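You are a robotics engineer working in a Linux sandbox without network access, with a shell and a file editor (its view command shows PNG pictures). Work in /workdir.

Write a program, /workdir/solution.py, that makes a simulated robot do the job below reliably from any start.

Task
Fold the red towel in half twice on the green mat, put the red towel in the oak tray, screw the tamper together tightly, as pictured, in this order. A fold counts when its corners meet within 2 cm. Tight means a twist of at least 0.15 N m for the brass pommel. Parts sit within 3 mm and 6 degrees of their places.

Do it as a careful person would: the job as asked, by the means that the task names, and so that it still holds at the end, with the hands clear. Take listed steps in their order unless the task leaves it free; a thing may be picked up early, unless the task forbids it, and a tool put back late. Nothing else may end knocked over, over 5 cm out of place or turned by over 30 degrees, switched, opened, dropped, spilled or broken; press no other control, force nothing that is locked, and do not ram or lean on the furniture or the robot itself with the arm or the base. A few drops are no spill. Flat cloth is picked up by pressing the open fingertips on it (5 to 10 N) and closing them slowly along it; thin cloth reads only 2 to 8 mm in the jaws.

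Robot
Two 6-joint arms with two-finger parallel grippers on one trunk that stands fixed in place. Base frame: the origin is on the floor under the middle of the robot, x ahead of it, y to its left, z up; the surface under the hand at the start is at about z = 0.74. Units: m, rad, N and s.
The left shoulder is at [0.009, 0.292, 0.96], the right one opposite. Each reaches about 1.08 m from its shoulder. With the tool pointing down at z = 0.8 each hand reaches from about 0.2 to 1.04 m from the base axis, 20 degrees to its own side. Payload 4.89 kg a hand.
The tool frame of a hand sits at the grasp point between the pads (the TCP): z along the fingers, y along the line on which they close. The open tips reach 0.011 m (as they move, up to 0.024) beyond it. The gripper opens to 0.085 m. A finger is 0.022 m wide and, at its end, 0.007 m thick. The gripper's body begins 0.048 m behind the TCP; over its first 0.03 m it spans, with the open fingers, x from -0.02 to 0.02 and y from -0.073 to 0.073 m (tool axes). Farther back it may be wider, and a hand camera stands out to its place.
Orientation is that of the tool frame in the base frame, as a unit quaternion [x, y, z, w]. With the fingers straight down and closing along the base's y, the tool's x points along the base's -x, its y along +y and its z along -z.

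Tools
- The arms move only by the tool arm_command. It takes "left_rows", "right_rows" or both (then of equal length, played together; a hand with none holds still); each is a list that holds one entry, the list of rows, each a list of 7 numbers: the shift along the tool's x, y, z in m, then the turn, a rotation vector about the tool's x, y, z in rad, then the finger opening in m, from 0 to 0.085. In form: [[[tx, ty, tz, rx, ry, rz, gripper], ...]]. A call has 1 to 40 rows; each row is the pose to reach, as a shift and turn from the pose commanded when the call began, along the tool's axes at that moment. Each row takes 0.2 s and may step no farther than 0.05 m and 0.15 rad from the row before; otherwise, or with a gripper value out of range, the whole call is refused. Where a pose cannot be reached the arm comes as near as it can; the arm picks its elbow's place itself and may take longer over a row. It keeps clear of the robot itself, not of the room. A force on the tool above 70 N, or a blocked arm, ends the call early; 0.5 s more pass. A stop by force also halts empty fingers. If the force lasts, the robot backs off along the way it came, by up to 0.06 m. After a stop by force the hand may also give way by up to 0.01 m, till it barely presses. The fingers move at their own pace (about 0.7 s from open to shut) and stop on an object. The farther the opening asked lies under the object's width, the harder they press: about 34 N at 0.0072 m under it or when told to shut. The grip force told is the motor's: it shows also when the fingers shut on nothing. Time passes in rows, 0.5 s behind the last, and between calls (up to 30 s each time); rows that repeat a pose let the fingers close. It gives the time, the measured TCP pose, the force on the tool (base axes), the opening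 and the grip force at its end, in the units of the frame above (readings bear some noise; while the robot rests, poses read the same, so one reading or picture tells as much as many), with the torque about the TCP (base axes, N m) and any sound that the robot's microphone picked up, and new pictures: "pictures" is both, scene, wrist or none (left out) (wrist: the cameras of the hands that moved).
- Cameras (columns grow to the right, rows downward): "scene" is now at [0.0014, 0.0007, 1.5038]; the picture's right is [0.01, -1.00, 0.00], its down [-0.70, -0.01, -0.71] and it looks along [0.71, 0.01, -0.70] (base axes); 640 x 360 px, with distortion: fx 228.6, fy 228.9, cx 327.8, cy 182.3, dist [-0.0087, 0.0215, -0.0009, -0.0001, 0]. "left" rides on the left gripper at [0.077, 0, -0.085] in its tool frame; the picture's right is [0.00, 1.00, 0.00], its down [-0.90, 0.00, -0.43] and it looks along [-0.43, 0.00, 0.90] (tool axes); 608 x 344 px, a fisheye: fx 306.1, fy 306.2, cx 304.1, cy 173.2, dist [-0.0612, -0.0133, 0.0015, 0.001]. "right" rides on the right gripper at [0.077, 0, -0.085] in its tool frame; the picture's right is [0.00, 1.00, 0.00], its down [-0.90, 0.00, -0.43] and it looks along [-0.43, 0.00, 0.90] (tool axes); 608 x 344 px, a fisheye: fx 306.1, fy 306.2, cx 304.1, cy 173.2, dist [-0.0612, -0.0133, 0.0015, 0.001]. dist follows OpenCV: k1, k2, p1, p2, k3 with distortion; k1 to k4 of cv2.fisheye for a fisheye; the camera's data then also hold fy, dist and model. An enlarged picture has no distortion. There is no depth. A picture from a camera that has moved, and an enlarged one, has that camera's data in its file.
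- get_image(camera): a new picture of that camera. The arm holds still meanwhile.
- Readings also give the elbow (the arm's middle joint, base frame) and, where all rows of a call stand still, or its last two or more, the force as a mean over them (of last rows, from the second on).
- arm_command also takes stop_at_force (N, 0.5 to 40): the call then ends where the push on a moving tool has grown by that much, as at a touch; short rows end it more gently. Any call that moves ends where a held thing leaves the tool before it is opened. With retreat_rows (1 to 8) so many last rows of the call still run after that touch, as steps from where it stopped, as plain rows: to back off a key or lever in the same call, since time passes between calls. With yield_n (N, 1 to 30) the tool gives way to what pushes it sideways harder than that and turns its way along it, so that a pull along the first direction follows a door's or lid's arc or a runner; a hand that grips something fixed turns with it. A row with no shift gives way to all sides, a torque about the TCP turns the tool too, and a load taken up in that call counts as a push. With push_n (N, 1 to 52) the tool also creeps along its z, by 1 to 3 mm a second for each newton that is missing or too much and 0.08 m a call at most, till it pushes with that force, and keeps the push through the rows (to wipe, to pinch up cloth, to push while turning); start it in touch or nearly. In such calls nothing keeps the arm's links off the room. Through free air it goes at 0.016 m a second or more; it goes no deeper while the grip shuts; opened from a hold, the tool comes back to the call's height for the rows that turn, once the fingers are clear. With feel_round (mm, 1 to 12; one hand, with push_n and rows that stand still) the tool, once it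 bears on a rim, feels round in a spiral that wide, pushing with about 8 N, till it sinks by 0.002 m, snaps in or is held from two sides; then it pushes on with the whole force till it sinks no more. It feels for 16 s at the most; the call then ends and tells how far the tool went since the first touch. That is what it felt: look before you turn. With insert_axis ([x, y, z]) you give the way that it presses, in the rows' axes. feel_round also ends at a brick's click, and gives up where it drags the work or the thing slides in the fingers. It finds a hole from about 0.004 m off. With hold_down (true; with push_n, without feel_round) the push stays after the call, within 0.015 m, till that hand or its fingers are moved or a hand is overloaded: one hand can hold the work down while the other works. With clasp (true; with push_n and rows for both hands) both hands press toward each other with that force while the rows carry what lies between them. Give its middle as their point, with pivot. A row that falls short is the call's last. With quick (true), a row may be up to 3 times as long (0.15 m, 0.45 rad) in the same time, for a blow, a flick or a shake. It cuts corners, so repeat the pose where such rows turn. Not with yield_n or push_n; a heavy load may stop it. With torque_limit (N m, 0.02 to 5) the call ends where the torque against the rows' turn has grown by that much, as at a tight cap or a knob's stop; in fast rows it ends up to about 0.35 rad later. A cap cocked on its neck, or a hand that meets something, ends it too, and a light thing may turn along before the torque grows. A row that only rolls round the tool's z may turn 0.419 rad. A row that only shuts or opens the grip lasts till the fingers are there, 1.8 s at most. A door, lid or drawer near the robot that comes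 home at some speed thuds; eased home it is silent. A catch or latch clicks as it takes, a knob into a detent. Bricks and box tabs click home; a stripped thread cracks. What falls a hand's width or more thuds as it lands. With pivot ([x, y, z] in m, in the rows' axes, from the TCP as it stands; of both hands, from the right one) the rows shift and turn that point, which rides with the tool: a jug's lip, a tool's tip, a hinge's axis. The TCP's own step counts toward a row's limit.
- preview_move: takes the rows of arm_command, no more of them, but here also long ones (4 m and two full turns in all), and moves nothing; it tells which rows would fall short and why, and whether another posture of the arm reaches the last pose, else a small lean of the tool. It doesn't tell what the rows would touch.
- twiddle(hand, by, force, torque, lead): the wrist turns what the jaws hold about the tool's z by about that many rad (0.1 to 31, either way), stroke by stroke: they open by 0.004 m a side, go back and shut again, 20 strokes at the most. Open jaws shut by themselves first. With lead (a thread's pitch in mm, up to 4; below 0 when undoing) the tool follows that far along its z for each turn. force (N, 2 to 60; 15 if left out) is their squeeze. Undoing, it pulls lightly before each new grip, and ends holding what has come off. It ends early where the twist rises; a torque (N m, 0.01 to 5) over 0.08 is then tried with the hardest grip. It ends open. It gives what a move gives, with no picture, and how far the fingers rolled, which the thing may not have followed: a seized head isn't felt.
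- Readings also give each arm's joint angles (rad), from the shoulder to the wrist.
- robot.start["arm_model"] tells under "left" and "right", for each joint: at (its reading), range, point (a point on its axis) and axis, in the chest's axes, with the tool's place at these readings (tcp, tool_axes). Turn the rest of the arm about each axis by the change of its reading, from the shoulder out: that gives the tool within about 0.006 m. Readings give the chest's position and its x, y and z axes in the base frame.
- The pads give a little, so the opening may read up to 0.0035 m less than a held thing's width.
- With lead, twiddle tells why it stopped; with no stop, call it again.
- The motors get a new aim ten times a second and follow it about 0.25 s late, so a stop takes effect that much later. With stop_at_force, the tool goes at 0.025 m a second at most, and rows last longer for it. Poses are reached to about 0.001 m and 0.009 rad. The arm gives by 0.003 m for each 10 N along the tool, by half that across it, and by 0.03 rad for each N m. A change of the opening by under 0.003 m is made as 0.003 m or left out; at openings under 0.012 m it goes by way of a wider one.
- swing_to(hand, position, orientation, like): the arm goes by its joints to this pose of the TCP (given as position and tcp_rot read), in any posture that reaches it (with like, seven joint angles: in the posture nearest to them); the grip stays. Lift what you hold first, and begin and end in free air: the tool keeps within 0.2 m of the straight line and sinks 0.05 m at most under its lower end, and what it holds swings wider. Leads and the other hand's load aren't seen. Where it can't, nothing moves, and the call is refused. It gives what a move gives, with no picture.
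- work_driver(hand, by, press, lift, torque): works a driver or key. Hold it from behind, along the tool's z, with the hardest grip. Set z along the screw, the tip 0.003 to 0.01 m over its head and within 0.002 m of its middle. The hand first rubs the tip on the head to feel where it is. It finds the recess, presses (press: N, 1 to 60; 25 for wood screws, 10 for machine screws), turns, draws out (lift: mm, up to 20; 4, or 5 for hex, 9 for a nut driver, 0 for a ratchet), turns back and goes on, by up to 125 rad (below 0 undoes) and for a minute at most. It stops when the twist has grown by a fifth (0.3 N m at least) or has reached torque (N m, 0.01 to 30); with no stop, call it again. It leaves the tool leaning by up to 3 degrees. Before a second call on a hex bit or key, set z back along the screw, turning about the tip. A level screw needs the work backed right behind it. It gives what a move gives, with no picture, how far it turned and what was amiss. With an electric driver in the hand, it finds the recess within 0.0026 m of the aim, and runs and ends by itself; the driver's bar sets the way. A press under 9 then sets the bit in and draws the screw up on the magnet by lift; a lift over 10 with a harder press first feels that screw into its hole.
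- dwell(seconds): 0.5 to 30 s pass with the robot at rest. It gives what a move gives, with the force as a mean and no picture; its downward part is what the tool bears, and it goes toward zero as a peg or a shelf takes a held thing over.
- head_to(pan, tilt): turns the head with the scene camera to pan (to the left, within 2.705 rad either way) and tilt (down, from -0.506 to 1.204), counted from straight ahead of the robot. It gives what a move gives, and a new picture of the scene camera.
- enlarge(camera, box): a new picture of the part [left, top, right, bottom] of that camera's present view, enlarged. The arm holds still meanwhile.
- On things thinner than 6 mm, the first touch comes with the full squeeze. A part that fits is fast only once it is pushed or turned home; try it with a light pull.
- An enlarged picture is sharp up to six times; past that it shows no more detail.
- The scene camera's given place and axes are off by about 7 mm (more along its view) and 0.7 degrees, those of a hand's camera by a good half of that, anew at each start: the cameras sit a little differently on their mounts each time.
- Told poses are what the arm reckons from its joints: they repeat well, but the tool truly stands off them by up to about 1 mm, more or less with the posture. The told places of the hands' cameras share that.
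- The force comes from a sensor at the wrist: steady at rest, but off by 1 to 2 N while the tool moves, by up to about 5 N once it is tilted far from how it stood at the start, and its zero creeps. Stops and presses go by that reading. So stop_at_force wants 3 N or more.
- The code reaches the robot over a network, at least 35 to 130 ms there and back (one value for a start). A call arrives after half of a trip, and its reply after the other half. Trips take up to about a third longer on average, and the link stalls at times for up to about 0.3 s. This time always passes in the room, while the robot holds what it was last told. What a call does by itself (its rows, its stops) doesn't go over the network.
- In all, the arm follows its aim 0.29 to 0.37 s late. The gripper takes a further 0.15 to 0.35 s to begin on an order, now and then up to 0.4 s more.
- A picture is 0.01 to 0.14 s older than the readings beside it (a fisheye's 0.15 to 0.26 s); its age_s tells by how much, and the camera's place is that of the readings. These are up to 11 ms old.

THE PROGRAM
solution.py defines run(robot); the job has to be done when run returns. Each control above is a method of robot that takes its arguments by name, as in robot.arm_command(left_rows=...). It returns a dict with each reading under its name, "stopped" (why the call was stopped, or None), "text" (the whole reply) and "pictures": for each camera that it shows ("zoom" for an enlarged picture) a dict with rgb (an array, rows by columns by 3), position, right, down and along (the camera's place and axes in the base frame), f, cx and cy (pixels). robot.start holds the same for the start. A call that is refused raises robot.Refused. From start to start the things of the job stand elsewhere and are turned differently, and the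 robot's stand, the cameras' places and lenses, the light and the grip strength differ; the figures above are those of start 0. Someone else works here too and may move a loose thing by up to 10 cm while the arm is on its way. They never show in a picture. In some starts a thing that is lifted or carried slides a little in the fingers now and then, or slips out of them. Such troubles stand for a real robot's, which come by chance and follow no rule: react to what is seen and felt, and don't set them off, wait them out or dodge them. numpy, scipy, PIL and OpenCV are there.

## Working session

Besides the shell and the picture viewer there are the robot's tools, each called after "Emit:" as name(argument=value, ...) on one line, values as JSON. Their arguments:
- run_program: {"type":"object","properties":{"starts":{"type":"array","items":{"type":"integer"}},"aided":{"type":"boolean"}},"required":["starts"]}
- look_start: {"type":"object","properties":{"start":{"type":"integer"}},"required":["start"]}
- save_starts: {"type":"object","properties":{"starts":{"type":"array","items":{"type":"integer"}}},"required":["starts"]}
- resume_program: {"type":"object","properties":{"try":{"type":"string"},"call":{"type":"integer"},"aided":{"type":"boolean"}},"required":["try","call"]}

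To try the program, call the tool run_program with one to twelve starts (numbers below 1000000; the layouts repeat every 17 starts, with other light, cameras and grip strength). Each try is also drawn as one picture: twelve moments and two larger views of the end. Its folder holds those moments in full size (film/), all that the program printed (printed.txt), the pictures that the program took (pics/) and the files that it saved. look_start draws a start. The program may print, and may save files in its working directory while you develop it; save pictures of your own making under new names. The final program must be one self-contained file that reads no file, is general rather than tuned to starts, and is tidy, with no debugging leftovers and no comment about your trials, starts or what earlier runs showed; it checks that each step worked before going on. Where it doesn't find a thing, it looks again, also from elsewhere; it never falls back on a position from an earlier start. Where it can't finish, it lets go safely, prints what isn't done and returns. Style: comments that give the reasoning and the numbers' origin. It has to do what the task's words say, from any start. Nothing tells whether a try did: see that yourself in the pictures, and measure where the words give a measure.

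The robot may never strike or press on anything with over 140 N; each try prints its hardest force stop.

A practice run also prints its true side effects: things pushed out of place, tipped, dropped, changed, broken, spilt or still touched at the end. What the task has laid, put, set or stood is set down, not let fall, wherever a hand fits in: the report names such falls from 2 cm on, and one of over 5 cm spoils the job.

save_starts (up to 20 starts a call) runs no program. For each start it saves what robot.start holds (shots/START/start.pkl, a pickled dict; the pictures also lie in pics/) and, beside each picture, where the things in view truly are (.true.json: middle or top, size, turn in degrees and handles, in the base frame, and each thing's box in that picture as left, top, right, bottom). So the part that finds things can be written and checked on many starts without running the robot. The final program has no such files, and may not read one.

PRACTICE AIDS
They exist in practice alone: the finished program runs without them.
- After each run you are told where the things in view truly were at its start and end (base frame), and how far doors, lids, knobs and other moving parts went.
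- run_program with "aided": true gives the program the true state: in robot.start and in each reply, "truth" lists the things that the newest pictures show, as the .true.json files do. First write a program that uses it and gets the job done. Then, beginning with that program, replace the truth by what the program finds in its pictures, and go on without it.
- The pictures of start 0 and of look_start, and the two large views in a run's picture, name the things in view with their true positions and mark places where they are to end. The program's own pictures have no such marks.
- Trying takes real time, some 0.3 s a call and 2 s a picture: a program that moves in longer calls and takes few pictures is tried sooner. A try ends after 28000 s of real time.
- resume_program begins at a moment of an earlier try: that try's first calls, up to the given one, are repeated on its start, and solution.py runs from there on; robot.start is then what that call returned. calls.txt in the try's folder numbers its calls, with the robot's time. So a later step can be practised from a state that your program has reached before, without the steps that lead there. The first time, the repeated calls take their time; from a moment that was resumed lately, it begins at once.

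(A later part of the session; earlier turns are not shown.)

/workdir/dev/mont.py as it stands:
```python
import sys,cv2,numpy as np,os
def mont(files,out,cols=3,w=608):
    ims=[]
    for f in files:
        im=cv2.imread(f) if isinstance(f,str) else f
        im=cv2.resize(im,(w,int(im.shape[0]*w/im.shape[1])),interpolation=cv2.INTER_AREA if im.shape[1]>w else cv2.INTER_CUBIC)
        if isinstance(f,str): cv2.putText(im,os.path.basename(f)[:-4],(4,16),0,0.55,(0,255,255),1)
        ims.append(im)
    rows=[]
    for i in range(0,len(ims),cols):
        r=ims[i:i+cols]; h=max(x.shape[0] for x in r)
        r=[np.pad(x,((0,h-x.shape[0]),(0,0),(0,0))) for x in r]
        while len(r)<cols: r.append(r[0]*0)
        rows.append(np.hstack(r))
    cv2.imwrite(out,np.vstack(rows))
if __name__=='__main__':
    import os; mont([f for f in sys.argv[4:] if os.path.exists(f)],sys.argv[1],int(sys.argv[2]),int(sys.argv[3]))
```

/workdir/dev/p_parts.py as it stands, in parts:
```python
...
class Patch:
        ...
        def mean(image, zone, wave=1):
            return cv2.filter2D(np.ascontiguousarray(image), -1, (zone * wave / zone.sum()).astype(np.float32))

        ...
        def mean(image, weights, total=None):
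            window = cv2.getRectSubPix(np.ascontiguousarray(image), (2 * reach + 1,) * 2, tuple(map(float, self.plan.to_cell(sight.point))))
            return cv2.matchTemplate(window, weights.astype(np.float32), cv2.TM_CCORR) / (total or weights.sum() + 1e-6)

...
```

View /tmp/m.jpg

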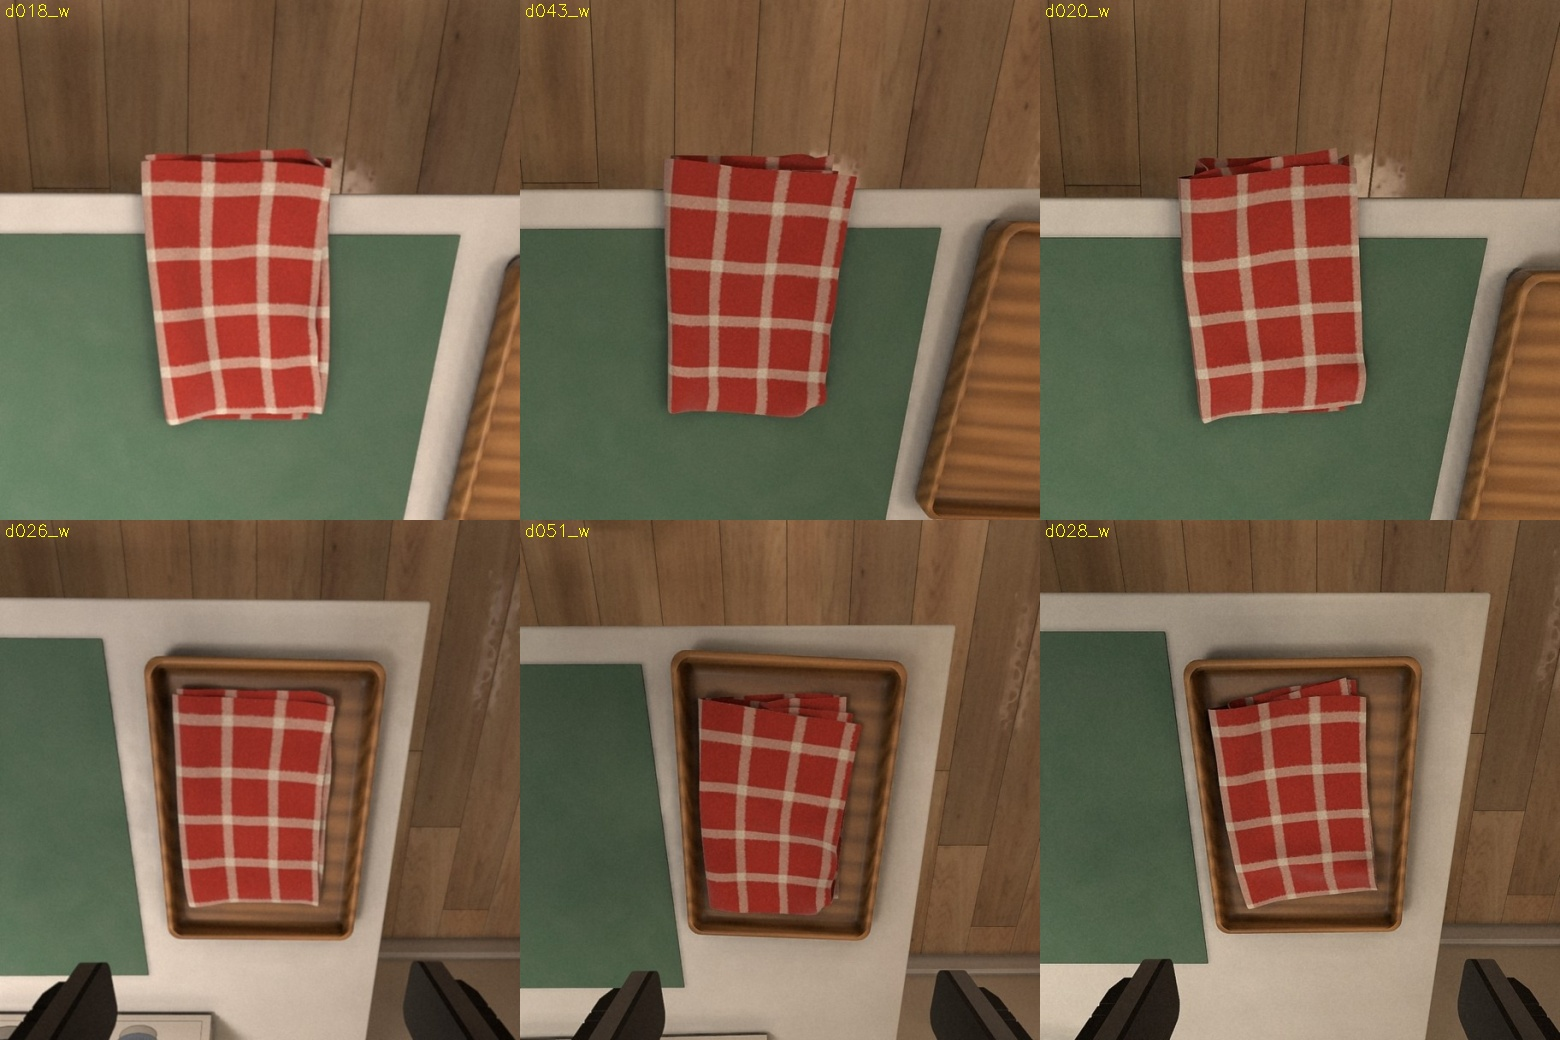

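```bash
cd /workdir/dev; cat > split.py <<'E'
import re,sys,ast,numpy as np,itertools
def md(C,k=2): return int(max(np.linalg.norm((a-b)[:k]) for a,b in itertools.combinations(C,2)))
for d in sys.argv[1:]:
    try: L=open(d+'/log.txt').read().split('\n')
    except: continue
    st=None
    for l in L:
        m=re.match(r'\[\d+s\] ([a-zA-Z ]+) (\[\[.*?\]\])',l)
        if m:
            tag,C=m[1],np.array(ast.literal_eval(m[2]))
            if st: st['T'].setdefault(tag,C[st['ids']])
        if m2:=re.match(r'\s+sheet (\S+) box (\[.*?\]) (\S+) d (\[.*?\]) w (\[.*?\]) (\[.*?\]) (\d+) (\[.*?\]) (\d+) (\[.*?\]) (\d+) (\[.*?\]) (\d+)$',l):
            sh=dict(p=[np.array(ast.literal_eval(m2[2*k+6])) for k in range(4)],C=C,yaw=float(m2[3]))
            if st: st['s'].append(sh)
        if 'ridges' in l:
            ids=[int(np.linalg.norm(C[:,:2]-p,axis=1).argmin()) for p in sh['p']]
            st=dict(run=d[5:].replace('start',''),ids=ids,s=[sh],T={},f=None)
        if st and (m3:=re.match(r'\s+face (\S+) dd (\S+) endoff (\S+) short (\S+)',l)): st['f']=[float(x) for x in m3.groups()]
        if st and (l.startswith('MISHAP') or (m and tag=='END')):
            if len(st['s'])>=3 and st['f']:
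                S1,S2=(s['C'][st['ids']][:,:2] for s in st['s'][1:3]); f=st['f']; K=st['s'][1]['p']
                # layers top to bottom: ids 0,1 = near (right end), 2,3 = far (left end)
                hold=np.array([0,K[0][1]+K[1][1]-f[2]*1000]); exp=np.c_[S1[:2,0]+K[0][0]-K[1][0]-f[3]*1000,hold[1]-S1[:2,1]]
                I=lambda a:str(np.round(a).astype(int).tolist()).replace(' ','')
                print(st['run'].ljust(8),'md',md(S2),'face',int(f[0]),'dd',int(f[1]*1000),'yaw',st['s'][1]['yaw'],'| f1',I(S1[0]-S1[1]),I(S1[2]-S1[3]),'| f2',I(S2[0]-S2[1]),I(S2[2]-S2[3]),'E',I(S2[:2].mean(0)-S2[2:].mean(0)),'plan',I(exp.mean(0)-S1[2:].mean(0)),'top-exp',I((S2[:2]-exp).mean(0)),'bot moved',I((S2[2:]-S1[2:]).mean(0)))
            st=None
E
cd ..; python3 dev/split.py runs/087_*; python3 dev/mont.py /tmp/m.jpg 4 330 $(ls runs/087_start215/*_top.jpg | sed -n '16,22p') $(ls runs/087_start222/*_top.jpg | sed -n '14,15p'); grep -n -E "look|ridges|MISHAP|pinched|taut|lengths|on mat|laid" runs/087_start215/log.txt | sed -n '45,85p' | cut -c1-180
```

```text
087_207  md 14 face 1 dd -5 yaw 0.03 | f1 [6,15] [-7,6] | f2 [-5,-12] [-5,10] E [1,-3] plan [0,-10] top-exp [2,-2] bot moved [1,-8]
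087_209  md 8 face 1 dd -2 yaw 0.02 | f1 [-11,1] [-3,-2] | f2 [-2,-7] [-1,1] E [-6,-1] plan [-1,-8] top-exp [-2,0] bot moved [3,-6]
087_211  md 16 face -1 dd -2 yaw 0.0 | f1 [-5,-5] [1,-14] | f2 [0,4] [3,-8] E [8,9] plan [-3,10] top-exp [14,0] bot moved [3,1]
087_211  md 25 face 1 dd 5 yaw 0.0 | f1 [-2,7] [-6,6] | f2 [-3,-13] [-3,8] E [10,12] plan [-1,-4] top-exp [14,9] bot moved [2,-7]
087_212  md 27 face 1 dd 1 yaw 0.02 | f1 [4,-1] [-5,1] | f2 [-5,-3] [-8,3] E [10,21] plan [-10,-5] top-exp [20,7] bot moved [-2,-19]
087_212  md 7 face -1 dd -1 yaw 0.02 | f1 [3,-2] [2,-9] | f2 [1,3] [0,-7] E [0,0] plan [-2,0] top-exp [6,2] bot moved [5,1]
087_213  md 15 face -1 dd -2 yaw 0.01 | f1 [-3,-14] [-8,-14] | f2 [-3,7] [-2,-3] E [-6,-9] plan [-2,2] top-exp [0,-6] bot moved [5,6]
087_214  md 18 face 1 dd -1 yaw 0.04 | f1 [-12,6] [-9,5] | f2 [-13,-13] [-7,7] E [-1,0] plan [-6,-10] top-exp [0,0] bot moved [-6,-10]
087_216  md 10 face -1 dd 0 yaw 0.0 | f1 [-3,-8] [-2,-11] | f2 [-2,3] [2,-8] E [-4,2] plan [-8,6] top-exp [8,-2] bot moved [4,2]
087_221  md 10 face -1 dd -2 yaw 0.04 | f1 [-1,-5] [-11,-8] | f2 [-2,10] [-7,-4] E [0,0] plan [-5,6] top-exp [8,-8] bot moved [4,-1]
087_222  md 23 face 1 dd 2 yaw 0.03 | f1 [-9,7] [-1,7] | f2 [-19,-12] [1,13] E [-2,-8] plan [-5,-6] top-exp [4,-4] bot moved [1,-3]
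087_223  md 7 face -1 dd -2 yaw 0.02 | f1 [0,-4] [-8,-13] | f2 [-2,1] [-5,-3] E [-2,-4] plan [1,8] top-exp [1,-6] bot moved [4,6]
114:[403s] laid [[610,85,750],[599,69,734],[614,-175,730],[596,-151,746]] 0.5 [236,244,25,34,261,220] w 1.5 2.2 
115:[409s] look [[610,85,749],[599,69,733],[614,-175,730],[596,-151,745]] 0.52 [236,244,25,34,261,220] w 85.1 40.3 
117:MISHAP the first fold is askew
118:[414s] look [[610,85,749],[599,69,733],[614,-175,730],[596,-151,745]] 0.52 [236,244,25,34,261,220] w 85.1 40.3 
122:[425s] pinched [[615,86,751],[601,70,736],[614,-172,729],[603,-149,751]] 0.47 [235,242,26,34,259,220] w 3.0 3.0 
124:[430s] taut [[730,113,961],[754,81,950],[740,-141,931],[738,-118,932]] 0.08 [233,223,41,23,256,200] w 3.0 1.9 STOP stopped in row 5 (left hand): the force on the tool changed b
126:[437s] laid [[758,119,747],[729,98,743],[714,-146,743],[722,-116,755]] 0.5 [238,244,36,33,269,214] w 3.0 1.9 
127:[444s] look [[758,119,749],[729,98,743],[714,-147,743],[721,-116,754]] 0.51 [238,245,36,34,270,214] w 85.1 40.0 
132:[458s] pinched [[773,90,776],[733,96,752],[737,-123,754],[723,-117,752]] 0.48 [214,219,47,15,217,213] w 1.5 1.5 
134:[467s] taut [[735,188,1113],[709,-94,933],[735,-238,1100],[731,32,959]] 0.19 [219,222,336,305,426,131] w 1.5 1.5 STOP stopped in row 22 (left hand): the force on the tool chang
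136:[474s] laid [[875,134,772],[688,-111,744],[873,-204,749],[708,45,751]] 0.44 [190,207,309,299,339,157] w 1.5 1.5 
137:[480s] look [[889,153,757],[685,-107,745],[879,-228,745],[708,45,750]] 0.49 [211,229,331,322,381,154] w 85.1 39.6 
142:[493s] pinched [[859,140,756],[716,-103,770],[879,-228,745],[708,45,750]] 0.47 [178,207,282,322,369,150] w 1.9 1.9 
144:[498s] taut [[734,118,1093],[734,-194,1113],[734,-204,885],[745,129,927]] 0.16 [167,228,313,336,383,373] w 1.5 1.9 STOP stopped in row 4 (left hand): the force on the tool chan
146:[505s] laid [[875,121,750],[875,-181,765],[667,-228,754],[680,118,750]] 0.83 [195,214,302,346,406,357] w 1.5 1.5 
147:[511s] look [[883,126,762],[898,-190,757],[668,-228,754],[680,118,750]] 0.88 [204,233,316,346,414,377] w 85.1 39.6 
152:[524s] pinched [[880,127,762],[897,-191,757],[684,-200,771],[698,90,769]] 0.84 [186,214,318,290,381,345] w 1.9 1.5 
154:[530s] taut [[739,138,872],[745,-196,878],[734,-209,1113],[736,142,1108]] 0.07 [236,236,334,351,423,409] w 1.5 1.5 STOP stopped in row 6 (left hand): the force on the tool chan
156:[537s] laid [[654,138,744],[659,-207,745],[875,-195,769],[874,129,765]] 0.96 [221,218,345,324,400,399] w 1.5 1.9 
157:[543s] look [[655,137,743],[662,-207,744],[903,-212,744],[896,131,748]] 0.97 [241,241,344,343,428,411] w 85.1 39.6 
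160:[557s] look [[679,158,744],[671,-188,747],[914,-192,743],[914,147,745]] 0.97 [235,243,346,339,422,414] w 85.1 39.6 
163:  ridges [(-0.02, 0.28), (-0.02, 0.21)]
164:[574s] pinched [[671,141,744],[677,-175,747],[919,-173,743],[914,143,747]] 0.92 [243,242,316,316,400,397] w 1.9 2.2 
166:[580s] taut [[656,-171,807],[656,-143,815],[679,89,823],[641,68,790]] 0.09 [240,233,29,55,262,213] w 1.9 2.2 STOP stopped in row 3 (right hand): the force on the tool changed b
167:[585s] on mat [[673,-169,746],[679,-146,745],[701,97,745],[658,74,747]] 0.51 [243,244,24,49,267,221] w 1.9 3.0 
168:  lengths [0.177, 0.165]
169:[592s] laid [[603,-166,741],[608,-140,740],[634,101,745],[597,77,729]] 0.52 [243,242,26,47,269,218] w 1.9 2.2 
170:[598s] look [[603,-165,741],[608,-139,740],[634,101,745],[598,77,729]] 0.53 [242,241,26,46,268,217] w 85.1 40.3 
172:MISHAP the first fold is askew
173:[603s] look [[603,-165,741],[608,-139,740],[634,101,745],[598,77,729]] 0.53 [242,241,26,46,268,217] w 85.1 40.3 
177:[615s] pinched [[610,-165,743],[609,-139,741],[634,100,746],[604,76,737]] 0.5 [241,240,26,39,266,215] w 1.9 2.2 
179:[620s] taut [[739,-170,948],[745,-134,949],[748,93,968],[698,62,934]] 0.09 [236,228,37,68,264,202] w 1.9 2.2 STOP stopped in row 4 (right hand): the force on the tool changed b
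181:[627s] laid [[734,-187,747],[714,-143,744],[733,98,748],[703,56,746]] 0.5 [245,242,48,52,285,199] w 1.9 2.2 
182:[633s] look [[735,-185,744],[714,-143,745],[733,98,748],[703,56,747]] 0.52 [243,242,47,52,283,199] w 85.1 40.3 
187:[646s] pinched [[753,-160,753],[715,-143,746],[752,73,757],[704,53,752]] 0.49 [219,219,42,52,233,196] w 1.5 2.2 
189:[655s] taut [[734,-247,1104],[738,36,918],[735,183,1102],[717,-79,989]] 0.22 [204,236,339,286,430,137] w 1.5 2.2 
191:[662s] laid [[874,-198,750],[661,42,747],[875,135,752],[703,-84,750]] 0.39 [206,233,321,278,333,133] w 1.1 2.2 
192:[668s] look [[876,-200,759],[661,42,747],[874,138,749],[702,-84,749]] 0.39 [209,234,324,281,338,133] w 84.7 40.3 
197:[681s] pinched [[870,-163,776],[692,29,761],[873,138,747],[705,-89,753]] 0.36 [182,212,262,282,302,119] w 3.0 3.0 
199:[687s] taut [[735,-182,1121],[742,-199,822],[717,-197,743],[785,-213,960]] 0.1 [171,83,300,228,379,145] w 1.5 3.0 STOP stopped in row 4 (left hand): the force on the tool chang
202:MISHAP the towel slipped out of the fingers
```

```bash
cd /workdir/dev; cat > reg15.py <<'E'
import re,sys,ast,glob,numpy as np,itertools
D=[]
for d in sorted(sum([glob.glob('/workdir/runs/'+p+'_*') for p in sys.argv[1:]],[])):
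    try: L=open(d+'/log.txt').read().split('\n')
    except: continue
    st=None
    for l in L:
        m=re.match(r'\[\d+s\] ([a-zA-Z ]+) (\[\[.*?\]\]).* w (\S+) (\S+)',l)
        if m:
            tag,C=m[1],np.array(ast.literal_eval(m[2]))
            if st: st['T'].setdefault(tag,(C[st['ids']],float(m[3]),float(m[4]))); st['n']+=tag=='pinched'
        if m2:=re.match(r'\s+sheet (\S+) box (\[.*?\]) (\S+) d (\[.*?\]) w (\[.*?\]) (\[.*?\]) (\d+) (\[.*?\]) (\d+) (\[.*?\]) (\d+) (\[.*?\]) (\d+)$',l):
            sh=dict(p=np.array([ast.literal_eval(m2[2*k+6]) for k in range(4)]),b=[int(m2[2*k+7]) for k in range(4)],C=C,yaw=float(m2[3]),d=ast.literal_eval(m2[4]),w=ast.literal_eval(m2[5]))
            if st:
                s0=st['s0']; S=C[st['ids']][:,:2]; K=s0['p']; C0=s0['C'][st['ids']][:,:2]; ax=np.array([[np.cos(sh['yaw']),np.sin(sh['yaw'])],[-np.sin(sh['yaw']),np.cos(sh['yaw'])]])
                a0=np.array([[np.cos(s0['yaw']),np.sin(s0['yaw'])],[-np.sin(s0['yaw']),np.cos(s0['yaw'])]])
                N,F=ax@(S[0]-S[1]),ax@(S[2]-S[3]); e=(K-C0)@a0.T; P=st['T']['pinched'][0][:,:2]; mv=(P-C0)@a0.T
                D.append(dict(name=d[14:].replace('start',''),face=2*(st['ids'][0]%2)-1,Nx=N[0],Ny=N[1],Fx=F[0],Fy=F[1],s=(N[1]+F[1])/2,x=(N[0]+F[0])/2,dx=N[0]-F[0],
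                   skew=(a0@(K[2]+K[3]-K[0]-K[1]))[1]/2,yaw=s0['yaw']*100,dw=s0['w'][0]-s0['w'][1],dd=s0['d'][0]-s0['d'][1],bN=s0['b'][0]-s0['b'][1],bF=s0['b'][2]-s0['b'][3],
                   eN=e[:2,1].mean(),eF=e[2:,1].mean(),mN=mv[:2,1].mean(),mF=mv[2:,1].mean(),nod=st['nod']*10,n=st['n'],wl=st['T']['pinched'][1],wr=st['T']['pinched'][2],sdd=sh['d'][0]-sh['d'][1])); st=None
        if m3:=re.match(r'\s+ridges (.*)',l):
            ids=[int(np.linalg.norm(C[:,:2]-p,axis=1).argmin()) for p in sh['p']]
            st=dict(ids=ids,s0=sh,T={},nod=ast.literal_eval(m3[1])[0][1],n=0)
        if l.startswith('MISHAP'): st=None
for d in sorted(D,key=lambda d:(d['face'],d['name'])): print(d['name'].ljust(8),*[f"{k} {d[k]:.0f}".ljust(len(k)+4) for k in 'face s x dx Ny Fy skew yaw dw eN eF mN mF nod n'.split()])
D=[d for d in D if max(abs(d[k]) for k in ('Nx','Ny','Fx','Fy'))<23]
A={k:np.array([d[k] for d in D]) for k in D[0]}
def loo(fs,t):
    X=np.column_stack([A[f] for f in fs]+[np.ones(len(A[t]))]); y=A[t]; H=X@np.linalg.pinv(X)
    return np.sqrt(np.mean(((y-H@y)/(1-np.diag(H)+1e-9))**2)).round(2),np.linalg.lstsq(X,y,rcond=None)[0].round(2)
for pre in ('face skew yaw dw dd bN bF nod'.split(),'face skew yaw dw dd bN bF nod eN eF mN mF'.split()):
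  for t in ('s','x','dx'):
    print(t,len(D),*loo([],t))
    for n in (1,2,3):
        for b in sorted(itertools.combinations(pre,n),key=lambda fs:loo(fs,t)[0])[:2]: print('   ',b,*loo(b,t))
E
python3 reg15.py 067 069 074 080 081 086 087
```

```text
067_132  face -1  s -8  x -4  dx 1   Ny -8  Fy -9  skew -3  yaw 4   dw 5   eN 1   eF -6  mN 1   mF -7  nod 0   n 1  
067_137  face -1  s -21 x -0  dx 19  Ny -15 Fy -27 skew -5  yaw -4  dw 3   eN -1  eF 4   mN -9  mF -1  nod 3   n 1  
067_143  face -1  s -9  x -1  dx 0   Ny -6  Fy -13 skew -0  yaw -2  dw 2   eN 1   eF 3   mN 1   mF 0   nod 0   n 1  
067_147  face -1  s -12 x -6  dx 0   Ny -11 Fy -13 skew -2  yaw -7  dw 7   eN -4  eF 2   mN -1  mF -2  nod 2   n 1  
069_138  face -1  s -6  x -6  dx -1  Ny -4  Fy -9  skew -5  yaw -4  dw 0   eN -3  eF 1   mN -2  mF -1  nod 3   n 1  
069_138  face -1  s -10 x -2  dx 9   Ny -9  Fy -11 skew -2  yaw -3  dw 0   eN -3  eF 2   mN -6  mF -2  nod 3   n 1  
069_152  face -1  s -23 x 2   dx 26  Ny -23 Fy -22 skew -8  yaw -3  dw 5   eN -1  eF -3  mN -2  mF -0  nod 2   n 2  
069_154  face -1  s -10 x -2  dx 5   Ny -7  Fy -14 skew 2   yaw -4  dw 8   eN -1  eF 1   mN -1  mF -2  nod 3   n 1  
069_159  face -1  s -23 x 9   dx 40  Ny -19 Fy -27 skew 4   yaw -1  dw -3  eN 5   eF -0  mN -5  mF -1  nod 4   n 1  
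074_161  face -1  s -27 x -17 dx 30  Ny -19 Fy -34 skew -2  yaw -6  dw 11  eN -3  eF -3  mN -2  mF 9   nod 0   n 1  
074_163  face -1  s -11 x -6  dx 2   Ny -9  Fy -14 skew -2  yaw -5  dw -1  eN -3  eF -1  mN -2  mF -3  nod 3   n 1  
074_166  face -1  s -10 x -6  dx 4   Ny -6  Fy -14 skew -8  yaw -3  dw 18  eN 1   eF 2   mN 1   mF -5  nod 2   n 1  
074_167  face -1  s -9  x -1  dx 10  Ny -5  Fy -14 skew -2  yaw -4  dw -2  eN 3   eF 0   mN 3   mF -1  nod 0   n 1  
074_169  face -1  s -8  x -5  dx -1  Ny -7  Fy -9  skew -0  yaw 4   dw 15  eN -3  eF 1   mN -1  mF -1  nod 1   n 1  
074_171  face -1  s 13  x 16  dx -33 Ny 18  Fy 9   skew 4   yaw -2  dw 23  eN 2   eF 1   mN 2   mF -6  nod 4   n 1  
074_171  face -1  s -6  x -6  dx 6   Ny -7  Fy -6  skew -3  yaw -3  dw -1  eN -1  eF -1  mN -3  mF -1  nod 4   n 1  
080_175  face -1  s -6  x 2   dx -1  Ny -0  Fy -11 skew 2   yaw -3  dw 6   eN 1   eF 3   mN -1  mF 0   nod 0   n 1  
080_176  face -1  s -3  x -1  dx -6  Ny -3  Fy -3  skew -1  yaw -0  dw 12  eN 1   eF -4  mN -2  mF -6  nod 4   n 1  
080_177  face -1  s -5  x 2   dx -9  Ny -1  Fy -8  skew 4   yaw -9  dw -1  eN -2  eF 6   mN -1  mF 1   nod 0   n 1  
080_178  face -1  s -10 x 3   dx -4  Ny -5  Fy -14 skew -3  yaw -6  dw 10  eN 2   eF 1   mN 3   mF -3  nod 0   n 1  
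080_179  face -1  s -10 x -5  dx 11  Ny -9  Fy -11 skew -2  yaw -3  dw 2   eN -2  eF 1   mN -1  mF 1   nod 0   n 1  
080_181  face -1  s -10 x -2  dx 16  Ny -9  Fy -12 skew -5  yaw -2  dw 6   eN 1   eF 3   mN -0  mF -1  nod 2   n 1  
080_182  face -1  s -12 x -5  dx -16 Ny -21 Fy -4  skew 7   yaw -11 dw -1  eN 1   eF 3   mN 1   mF 1   nod 0   n 1  
080_183  face -1  s -11 x -4  dx 1   Ny -10 Fy -12 skew -0  yaw -0  dw 3   eN 0   eF 6   mN 0   mF -2  nod 1   n 1  
081_185  face -1  s -7  x 2   dx 5   Ny -4  Fy -10 skew 9   yaw -1  dw 4   eN -0  eF 4   mN -2  mF 1   nod 0   n 1  
081_187  face -1  s -6  x 1   dx 0   Ny -4  Fy -7  skew -0  yaw -1  dw 1   eN 2   eF 1   mN 2   mF -0  nod 2   n 2  
081_191  face -1  s -6  x -2  dx 5   Ny -6  Fy -6  skew 1   yaw -6  dw 9   eN -1  eF -1  mN 4   mF -1  nod 3   n 2  
081_192  face -1  s -9  x 0   dx 3   Ny -4  Fy -14 skew -2  yaw -0  dw -7  eN 3   eF 0   mN 4   mF -2  nod 0   n 1  
086_197  face -1  s -2  x -10 dx -5  Ny 5   Fy -9  skew -6  yaw -2  dw 3   eN -4  eF 4   mN 0   mF 1   nod 4   n 1  
086_197  face -1  s -5  x -4  dx 7   Ny -3  Fy -7  skew -4  yaw -3  dw 10  eN 1   eF 0   mN 2   mF -1  nod 3   n 1  
086_198  face -1  s -7  x -6  dx -18 Ny -3  Fy -12 skew 5   yaw -11 dw -7  eN -5  eF 8   mN 0   mF 3   nod 1   n 1  
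086_199  face -1  s -7  x 2   dx -2  Ny -2  Fy -11 skew 2   yaw -2  dw 5   eN 2   eF 5   mN -1  mF 1   nod 0   n 1  
086_201  face -1  s -16 x 7   dx 16  Ny -11 Fy -22 skew -1  yaw -6  dw -1  eN 2   eF 3   mN -10 mF -3  nod 0   n 1  
086_201  face -1  s -16 x -11 dx -12 Ny -19 Fy -14 skew 0   yaw -3  dw 5   eN 0   eF 2   mN -0  mF -4  nod 0   n 1  
086_202  face -1  s -10 x -1  dx 3   Ny -9  Fy -12 skew -1  yaw 2   dw 5   eN -1  eF 0   mN -1  mF -3  nod 0   n 1  
086_205  face -1  s 8   x 3   dx -33 Ny 7   Fy 8   skew 0   yaw -7  dw 4   eN -1  eF 3   mN -1  mF -7  nod 4   n 1  
086_210  face -1  s -14 x -6  dx 8   Ny -13 Fy -15 skew -4  yaw -2  dw -4  eN 1   eF -0  mN 3   mF -2  nod 4   n 1  
087_211  face -1  s -10 x -2  dx -6  Ny -5  Fy -14 skew -1  yaw -4  dw 2   eN 3   eF 5   mN 3   mF 0   nod 0   n 1  
087_212  face -1  s -6  x 2   dx 1   Ny -2  Fy -9  skew -10 yaw 1   dw 18  eN 4   eF 0   mN 1   mF -2  nod 0   n 1  
087_213  face -1  s -14 x -6  dx 5   Ny -14 Fy -14 skew -0  yaw -6  dw 14  eN -5  eF 2   mN -1  mF -2  nod 0   n 1  
087_215  face -1  s -26 x -20 dx 31  Ny -26 Fy -25 skew -7  yaw -2  dw 20  eN -3  eF -6  mN -2  mF 8   nod 3   n 1  
087_216  face -1  s -10 x -2  dx -1  Ny -8  Fy -11 skew 1   yaw -2  dw 4   eN -2  eF 1   mN 1   mF -1  nod 1   n 1  
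087_221  face -1  s -6  x -6  dx 10  Ny -5  Fy -8  skew -6  yaw 5   dw 9   eN 1   eF -5  mN 2   mF -3  nod 2   n 1  
087_223  face -1  s -8  x -4  dx 8   Ny -4  Fy -13 skew 0   yaw -7  dw 4   eN 1   eF 1   mN -1  mF 1   nod 4   n 1  
067_133  face 1   s -3  x -4  dx 6   Ny -1  Fy -6  skew -3  yaw 4   dw 9   eN 3   eF -7  mN 3   mF -1  nod 0   n 1  
067_136  face 1   s 5   x -2  dx -6  Ny 3   Fy 7   skew 4   yaw 6   dw 9   eN -0  eF -1  mN -0  mF 2   nod 2   n 1  
067_141  face 1   s -5  x -9  dx 5   Ny -4  Fy -6  skew 6   yaw 1   dw 7   eN 0   eF -5  mN 1   mF 1   nod 0   n 1  
067_145  face 1   s 2   x -2  dx 11  Ny 4   Fy 0   skew -1  yaw 10  dw -4  eN 3   eF -6  mN 0   mF -2  nod 1   n 1  
069_148  face 1   s 3   x -2  dx 5   Ny 6   Fy -1  skew -4  yaw 1   dw 7   eN 5   eF 2   mN 2   mF 4   nod 0   n 1  
069_150  face 1   s 2   x -3  dx 12  Ny 1   Fy 3   skew 4   yaw 1   dw -1  eN 0   eF -13 mN -2  mF -5  nod 0   n 1  
069_151  face 1   s -6  x -4  dx 19  Ny -7  Fy -6  skew 2   yaw 0   dw -3  eN -2  eF -2  mN -4  mF -1  nod 0   n 2  
069_153  face 1   s 1   x -11 dx 6   Ny 3   Fy -1  skew 3   yaw 4   dw 8   eN -1  eF -5  mN 2   mF 1   nod 2   n 1  
069_156  face 1   s -2  x -10 dx -1  Ny 0   Fy -4  skew -8  yaw 4   dw 3   eN -3  eF 1   mN -0  mF -1  nod 3   n 1  
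069_157  face 1   s -6  x -19 dx 27  Ny -8  Fy -4  skew 1   yaw 7   dw 0   eN 1   eF -4  mN 1   mF -0  nod 3   n 2  
069_158  face 1   s -0  x -7  dx 10  Ny 0   Fy -1  skew 1   yaw 3   dw -1  eN -1  eF -2  mN -0  mF 0   nod 0   n 1  
069_159  face 1   s -3  x -4  dx 15  Ny -3  Fy -4  skew 3   yaw 4   dw 4   eN -1  eF -4  mN 8   mF 3   nod 4   n 1  
074_160  face 1   s 1   x -7  dx 18  Ny 3   Fy -1  skew 4   yaw 0   dw 5   eN 4   eF -2  mN 1   mF -1  nod 0   n 1  
074_161  face 1   s 5   x -3  dx 7   Ny 5   Fy 5   skew -1  yaw 5   dw 2   eN 1   eF -1  mN 1   mF -2  nod 0   n 1  
074_164  face 1   s 11  x -4  dx -6  Ny 14  Fy 8   skew -4  yaw -2  dw 3   eN -0  eF -5  mN -1  mF -8  nod 3   n 1  
074_165  face 1   s 1   x -5  dx 19  Ny 6   Fy -4  skew -3  yaw 4   dw 2   eN 2   eF -4  mN -3  mF 1   nod 1   n 1  
074_172  face 1   s 13  x -4  dx 12  Ny 15  Fy 11  skew -2  yaw 5   dw 6   eN 4   eF -8  mN 1   mF 1   nod 4   n 2  
080_173  face 1   s 5   x 6   dx -9  Ny 13  Fy -2  skew -6  yaw -2  dw 2   eN 4   eF 6   mN -1  mF -1  nod 2   n 1  
080_180  face 1   s 2   x -5  dx -10 Ny 5   Fy 0   skew -1  yaw -5  dw 1   eN 1   eF 0   mN 2   mF -1  nod 3   n 1  
080_184  face 1   s 3   x -6  dx -3  Ny 6   Fy 0   skew -4  yaw 8   dw 6   eN 5   eF 0   mN 3   mF -1  nod 0   n 1  
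081_186  face 1   s 5   x -6  dx 9   Ny 4   Fy 5   skew 4   yaw 0   dw -1  eN 0   eF -4  mN -2  mF 2   nod 1   n 1  
081_190  face 1   s -4  x -4  dx 6   Ny -4  Fy -5  skew 1   yaw 2   dw 9   eN -0  eF 1   mN 0   mF -0  nod 1   n 1  
081_193  face 1   s 12  x -7  dx -7  Ny 15  Fy 9   skew -5  yaw 6   dw 2   eN -1  eF -5  mN -1  mF -1  nod 4   n 1  
081_195  face 1   s -1  x -2  dx 1   Ny 2   Fy -5  skew 1   yaw -1  dw -2  eN -0  eF 1   mN -1  mF 0   nod 0   n 1  
086_185  face 1   s 1   x 2   dx 9   Ny 2   Fy 1   skew -0  yaw 3   dw 1   eN 2   eF -4  mN -2  mF -2  nod 0   n 1  
086_200  face 1   s -9  x -13 dx 11  Ny -10 Fy -9  skew 6   yaw 0   dw -3  eN 0   eF 2   mN 1   mF 7   nod 1   n 2  
086_203  face 1   s 9   x -2  dx 3   Ny 14  Fy 4   skew -1  yaw 4   dw 7   eN -3  eF -1  mN 1   mF -1  nod 3   n 1  
086_204  face 1   s 7   x -8  dx 3   Ny 5   Fy 9   skew -5  yaw 1   dw 3   eN 4   eF -2  mN 1   mF 3   nod 3   n 1  
086_205  face 1   s 1   x -13 dx -2  Ny -0  Fy 2   skew -11 yaw 6   dw -2  eN -2  eF -5  mN -0  mF 0   nod 4   n 1  
086_205  face 1   s 39  x -31 dx -52 Ny 41  Fy 38  skew 5   yaw 7   dw 7   eN 0   eF 0   mN 11  mF 4   nod 3   n 1  
087_207  face 1   s 11  x -0  dx 13  Ny 15  Fy 6   skew 0   yaw 1   dw 3   eN 1   eF -3  mN -1  mF 0   nod 1   n 1  
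087_209  face 1   s -0  x -7  dx -8  Ny 1   Fy -2  skew -1  yaw 3   dw 3   eN -4  eF 0   mN -2  mF 1   nod 0   n 1  
087_211  face 1   s 6   x -4  dx 4   Ny 7   Fy 6   skew 5   yaw -1  dw 13  eN 2   eF -3  mN -2  mF -2  nod 0   n 1  
087_212  face 1   s 0   x -0  dx 9   Ny -1  Fy 1   skew 5   yaw 1   dw -2  eN -2  eF 2   mN -1  mF 3   nod 0   n 1  
087_214  face 1   s 6   x -10 dx -3  Ny 6   Fy 5   skew -3  yaw 3   dw 11  eN -2  eF -3  mN -1  mF 0   nod 4   n 1  
087_215  face 1   s 20  x -4  dx -29 Ny 24  Fy 16  skew -6  yaw 4   dw 3   eN -1  eF -1  mN -2  mF -13 nod 4   n 1  
087_222  face 1   s -5  x -19 dx 35  Ny 5   Fy -15 skew 8   yaw -2  dw 28  eN 1   eF 2   mN -4  mF 10  nod 4   n 2  
087_222  face 1   s 7   x -5  dx -8  Ny 7   Fy 7   skew -1  yaw 1   dw 7   eN 1   eF -2  mN 2   mF 1   nod 4   n 1  
s 72 7.3 [-3.25]
    ('face',) 4.85 [ 5.45 -2.94]
    ('yaw',) 6.37 [ 0.85 -2.82]
    ('face', 'nod') 4.51 [ 5.42  1.32 -4.85]
    ('face', 'bN') 4.79 [ 5.21  0.3  -3.  ]
    ('face', 'bN', 'nod') 4.32 [ 5.06  0.44  1.52 -5.23]
    ('face', 'dw', 'nod') 4.51 [ 5.49  0.13  1.29 -5.31]
x 72 4.13 [-3.67]
    ('nod',) 3.99 [-0.88 -2.41]
    ('face',) 4.01 [-1.18 -3.73]
    ('face', 'nod') 3.85 [-1.17 -0.86 -2.49]
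    ('face', 'bN') 3.87 [-1.5   0.38 -3.81]
    ('face', 'bN', 'nod') 3.77 [-1.43  0.31 -0.72 -2.76]
    ('face', 'skew', 'bN') 3.85 [-1.59  0.22  0.43 -3.64]
dx 72 9.19 [2.43]
    ('yaw',) 8.86 [0.69 2.78]
    ('bF',) 8.9 [-0.55  2.5 ]
    ('yaw', 'bF') 8.77 [ 0.56 -0.37  2.76]
    ('bF', 'nod') 8.8 [-0.64 -1.48  4.64]
    ('yaw', 'bF', 'nod') 8.7 [ 0.53 -0.47 -1.4   4.76]
    ('yaw', 'dd', 'bF') 8.78 [ 0.58  0.14 -0.4   2.56]
s 72 7.3 [-3.25]
    ('face',) 4.85 [ 5.45 -2.94]
    ('yaw',) 6.37 [ 0.85 -2.82]
    ('face', 'nod') 4.51 [ 5.42  1.32 -4.85]
    ('face', 'bN') 4.79 [ 5.21  0.3  -3.  ]
    ('face', 'bN', 'nod') 4.32 [ 5.06  0.44  1.52 -5.23]
    ('face', 'nod', 'eN') 4.44 [ 5.28  1.49  0.42 -5.17]
x 72 4.13 [-3.67]
    ('eN',) 3.94 [ 0.58 -3.77]
    ('nod',) 3.99 [-0.88 -2.41]
    ('eN', 'eF') 3.71 [ 0.68  0.41 -3.67]
    ('face', 'eN') 3.73 [-1.41  0.66 -3.86]
    ('eN', 'eF', 'mF') 3.53 [ 0.68  0.49 -0.51 -4.04]
    ('eN', 'eF', 'mN') 3.6 [ 0.81  0.39 -0.48 -3.69]
dx 72 9.19 [2.43]
    ('eF',) 8.56 [-0.97  2.15]
    ('yaw',) 8.86 [0.69 2.78]
    ('eF', 'mF') 8.41 [-1.12  0.99  2.86]
    ('nod', 'eF') 8.45 [-1.47 -1.06  4.23]
    ('nod', 'eF', 'mF') 8.24 [-1.48 -1.21  0.99  4.97]
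    ('eN', 'eF', 'mF') 8.36 [ 0.65 -1.05  0.98  2.76]
```

```bash
cd /workdir/dev; cat > reg16.py <<'E'
import re,sys,ast,glob,numpy as np,itertools
from scipy import optimize
def md(C): return max(np.linalg.norm((a-b)[:2]) for a,b in itertools.combinations(C,2))
D=[]
for d in sorted(sum([glob.glob('/workdir/runs/'+p+'_*') for p in sys.argv[1:]],[])):
    try: L=open(d+'/log.txt').read().split('\n')
    except: continue
    st=None; run=int(d[14:17])
    for l in L:
        m=re.match(r'\[\d+s\] ([a-zA-Z ]+) (\[\[.*?\]\])',l)
        if m: tag,C=m[1],np.array(ast.literal_eval(m[2]))
        if m2:=re.match(r'\s+sheet (\S+) box (\[.*?\]) (\S+) d (\[.*?\]) w (\[.*?\]) (\[.*?\]) (\d+) (\[.*?\]) (\d+) (\[.*?\]) (\d+) (\[.*?\]) (\d+)$',l):
            sh=dict(p=np.array([ast.literal_eval(m2[2*k+6]) for k in range(4)]),b=[int(m2[2*k+7]) for k in range(4)],C=C,yaw=float(m2[3]),d=ast.literal_eval(m2[4]),w=ast.literal_eval(m2[5]))
            if st:
                st['s'].append(sh)
                if len(st['s'])==3:
                    s0,s1,s2=st['s']; y=s1['yaw']; ax=np.array([[np.cos(y),np.sin(y)],[-np.sin(y),np.cos(y)]]); dd=s1['d'][0]-s1['d'][1]
                    off,short=st['f'] or ({67:1,69:1,74:1,80:4+.85*dd}[run],{67:-2,69:3,74:2,80:5}[run])
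                    P=s2['C'][st['ids']][:,:2]@ax.T; Q=s1['C'][st['ids']][:,:2]@ax.T; P0=P.copy(); P[:2]+=[short,off]; E=P[:2].mean(0)-P[2:].mean(0); mv=(P[2:]-Q[2:]).mean(0)
                    D.append(dict(name=d[14:].replace('start',''),run=run,face=2*(st['ids'][0]%2)-1,nod=st['nod'],dd=dd,P=P,md=md(P0),Ex=E[0],Ey=E[1],mx=mv[0],my=mv[1],
                        s1=(Q[0]-Q[1]+Q[2]-Q[3])[1]/2,dx1=(Q[0]-Q[1]-Q[2]+Q[3])[0],s2=(P[1]-P[0]+P[2]-P[3])[1]/2,x2=(P[0]-P[1]+P[2]-P[3])[0]/2,dx2=(P[0]-P[1]-P[2]+P[3])[0],
                        bl=s1['b'][0],br=s1['b'][1],w0=s1['w'][0]-250,yaw=y*100,over=(s1['p'][:2,0].mean()-st['front']))); st=None
        if m3:=re.match(r'mat \[(\S+),',l): front=float(m3[1])*1000-176
        if m3:=re.match(r'\s+ridges (.*)',l):
            ids=[int(np.linalg.norm(C[:,:2]-p,axis=1).argmin()) for p in sh['p']]
            st=dict(ids=ids,s=[sh],nod=ast.literal_eval(m3[1])[0][1]*10,f=None,front=front)
        if st and (m3:=re.search(r'endoff (\S+) short (\S+)',l)): st['f']=[float(x)*1000 for x in m3.groups()]
        if l.startswith('MISHAP'): st=None
D=[d for d in D if d['md']<30 and abs(d['dd'])<9]
A={k:np.array([d[k] for d in D]) for k in D[0] if k!='P'}
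def loo(fs,t):
    X=np.column_stack([A[f] for f in fs]+[np.ones(len(A[t]))]); y=A[t]; H=X@np.linalg.pinv(X)
    return np.sqrt(np.mean(((y-H@y)/(1-np.diag(H)+1e-9))**2)).round(2),np.linalg.lstsq(X,y,rcond=None)[0].round(2)
pre='face nod dd bl br w0 yaw over'.split()
for t,p in (('s2',pre),('x2',pre),('dx2',pre),('Ex',pre),('Ey',pre),('Ex',pre+['s1','dx1','mx']),('Ey',pre+['s1','dx1','my']),('my',pre+['s1','dx1']),('s1',pre+['dx1'])):
    print(t,len(D),*loo([],t))
    for n in (1,2,3):
        for b in sorted(itertools.combinations(p,n),key=lambda fs:loo(fs,t)[0])[:1]: print('   ',b,*loo(b,t))
def result(d,x,k=0.6):
    P=d['P'].copy(); P[:2]-=[x[0]+x[1]*d['face'],x[2]+x[3]*d['dd']+x[4]*d['face']]
    c,t=x[5],x[6]+x[7]*d['face']+x[8]*d['nod']
    for i,v in ((0,np.array([c+t/2,k*t])),(2,np.array([c-t/2,-k*t]))): P[i]+=v/2; P[i+1]-=v/2
    return md(P)
for n in (5,6,8,9):
    r=optimize.minimize(lambda x:np.mean([result(d,np.r_[x,np.zeros(9-n)])**3 for d in D])**(1/3),np.zeros(n),method='Powell'); m=np.array([result(d,np.r_[r.x,np.zeros(9-n)]) for d in D])
    print(len(D),r.x.round(2),'mean',m.mean().round(1),'>15',(m>15).sum(),'>18',(m>18).sum(),'>20',(m>20).sum(),np.sort(m)[-9:].astype(int))
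E
python3 reg16.py 067 069 074 080 081 086 087
```

```text
s2 63 6.35 [-1.47]
    ('face',) 4.66 [ 4.36 -0.99]
    ('face', 'nod') 4.46 [ 4.53  1.09 -2.3 ]
    ('face', 'nod', 'dd') 4.31 [ 4.95  0.99 -0.51 -2.94]
x2 63 3.42 [-3.19]
    ('face',) 3.06 [-1.6  -3.37]
    ('face', 'nod') 2.82 [-1.75 -0.95 -2.23]
    ('face', 'nod', 'bl') 2.75 [-2.36 -0.92 -0.25  0.43]
dx2 63 8.32 [-1.]
    ('nod',) 8.2 [-1.49  0.83]
    ('nod', 'br') 8.2 [-1.46 -0.33  3.48]
    ('nod', 'dd', 'br') 8.27 [-1.37  0.38 -0.33  3.97]
Ex 63 5.88 [2.63]
    ('face',) 5.64 [1.92 2.85]
    ('face', 'yaw') 5.63 [ 2.1  -0.84  4.62]
    ('face', 'dd', 'yaw') 5.67 [ 1.88  0.22 -0.71  4.68]
Ey 63 8.5 [1.11]
    ('face',) 6.18 [5.89 1.77]
    ('face', 'br') 5.77 [ 7.25 -0.66  7.32]
    ('face', 'br', 'yaw') 5.59 [ 7.52 -0.66 -1.35 10.17]
Ex 63 5.88 [2.63]
    ('mx',) 5.01 [-1.21  5.47]
    ('nod', 'mx') 4.92 [-0.93 -1.27  6.75]
    ('nod', 'yaw', 'mx') 4.91 [-0.85 -0.7  -1.3   8.17]
Ey 63 8.5 [1.11]
    ('my',) 5.71 [-1.18 -0.83]
    ('dd', 'my') 5.41 [ 0.7  -1.11  0.42]
    ('face', 'br', 'my') 5.27 [ 4.26 -0.51 -0.71  4.57]
my 63 5.39 [-1.64]
    ('face',) 3.86 [-3.78 -2.06]
    ('face', 'w0') 3.71 [-3.41  0.41 -2.81]
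    ('face', 'dd', 'w0') 3.72 [-3.18 -0.2   0.48 -3.23]
s1 63 6.96 [-4.04]
    ('face',) 4.23 [ 5.52 -3.43]
    ('face', 'nod') 3.97 [ 5.71  1.17 -4.83]
    ('face', 'nod', 'dd') 3.74 [ 6.15  1.07 -0.53 -5.51]
63 [2.78 1.8  2.41 0.56 5.41] mean 13.5 >15 18 >18 10 >20 8 [19 21 21 22 23 23 24 26 27]
63 [2.93 1.13 2.33 0.59 5.49 2.91] mean 13.1 >15 20 >18 10 >20 6 [18 18 19 21 23 23 23 24 27]
63 [ 3.35  1.31  1.93  0.47  5.52  3.33 -0.16  2.86] mean 12.6 >15 17 >18 7 >20 6 [17 17 19 20 21 22 23 24 29]
63 [ 3.33  1.16  1.97  0.44  5.7   3.34 -1.5   3.05  1.33] mean 12.5 >15 18 >18 6 >20 5 [17 17 17 18 20 23 23 24 30]
```

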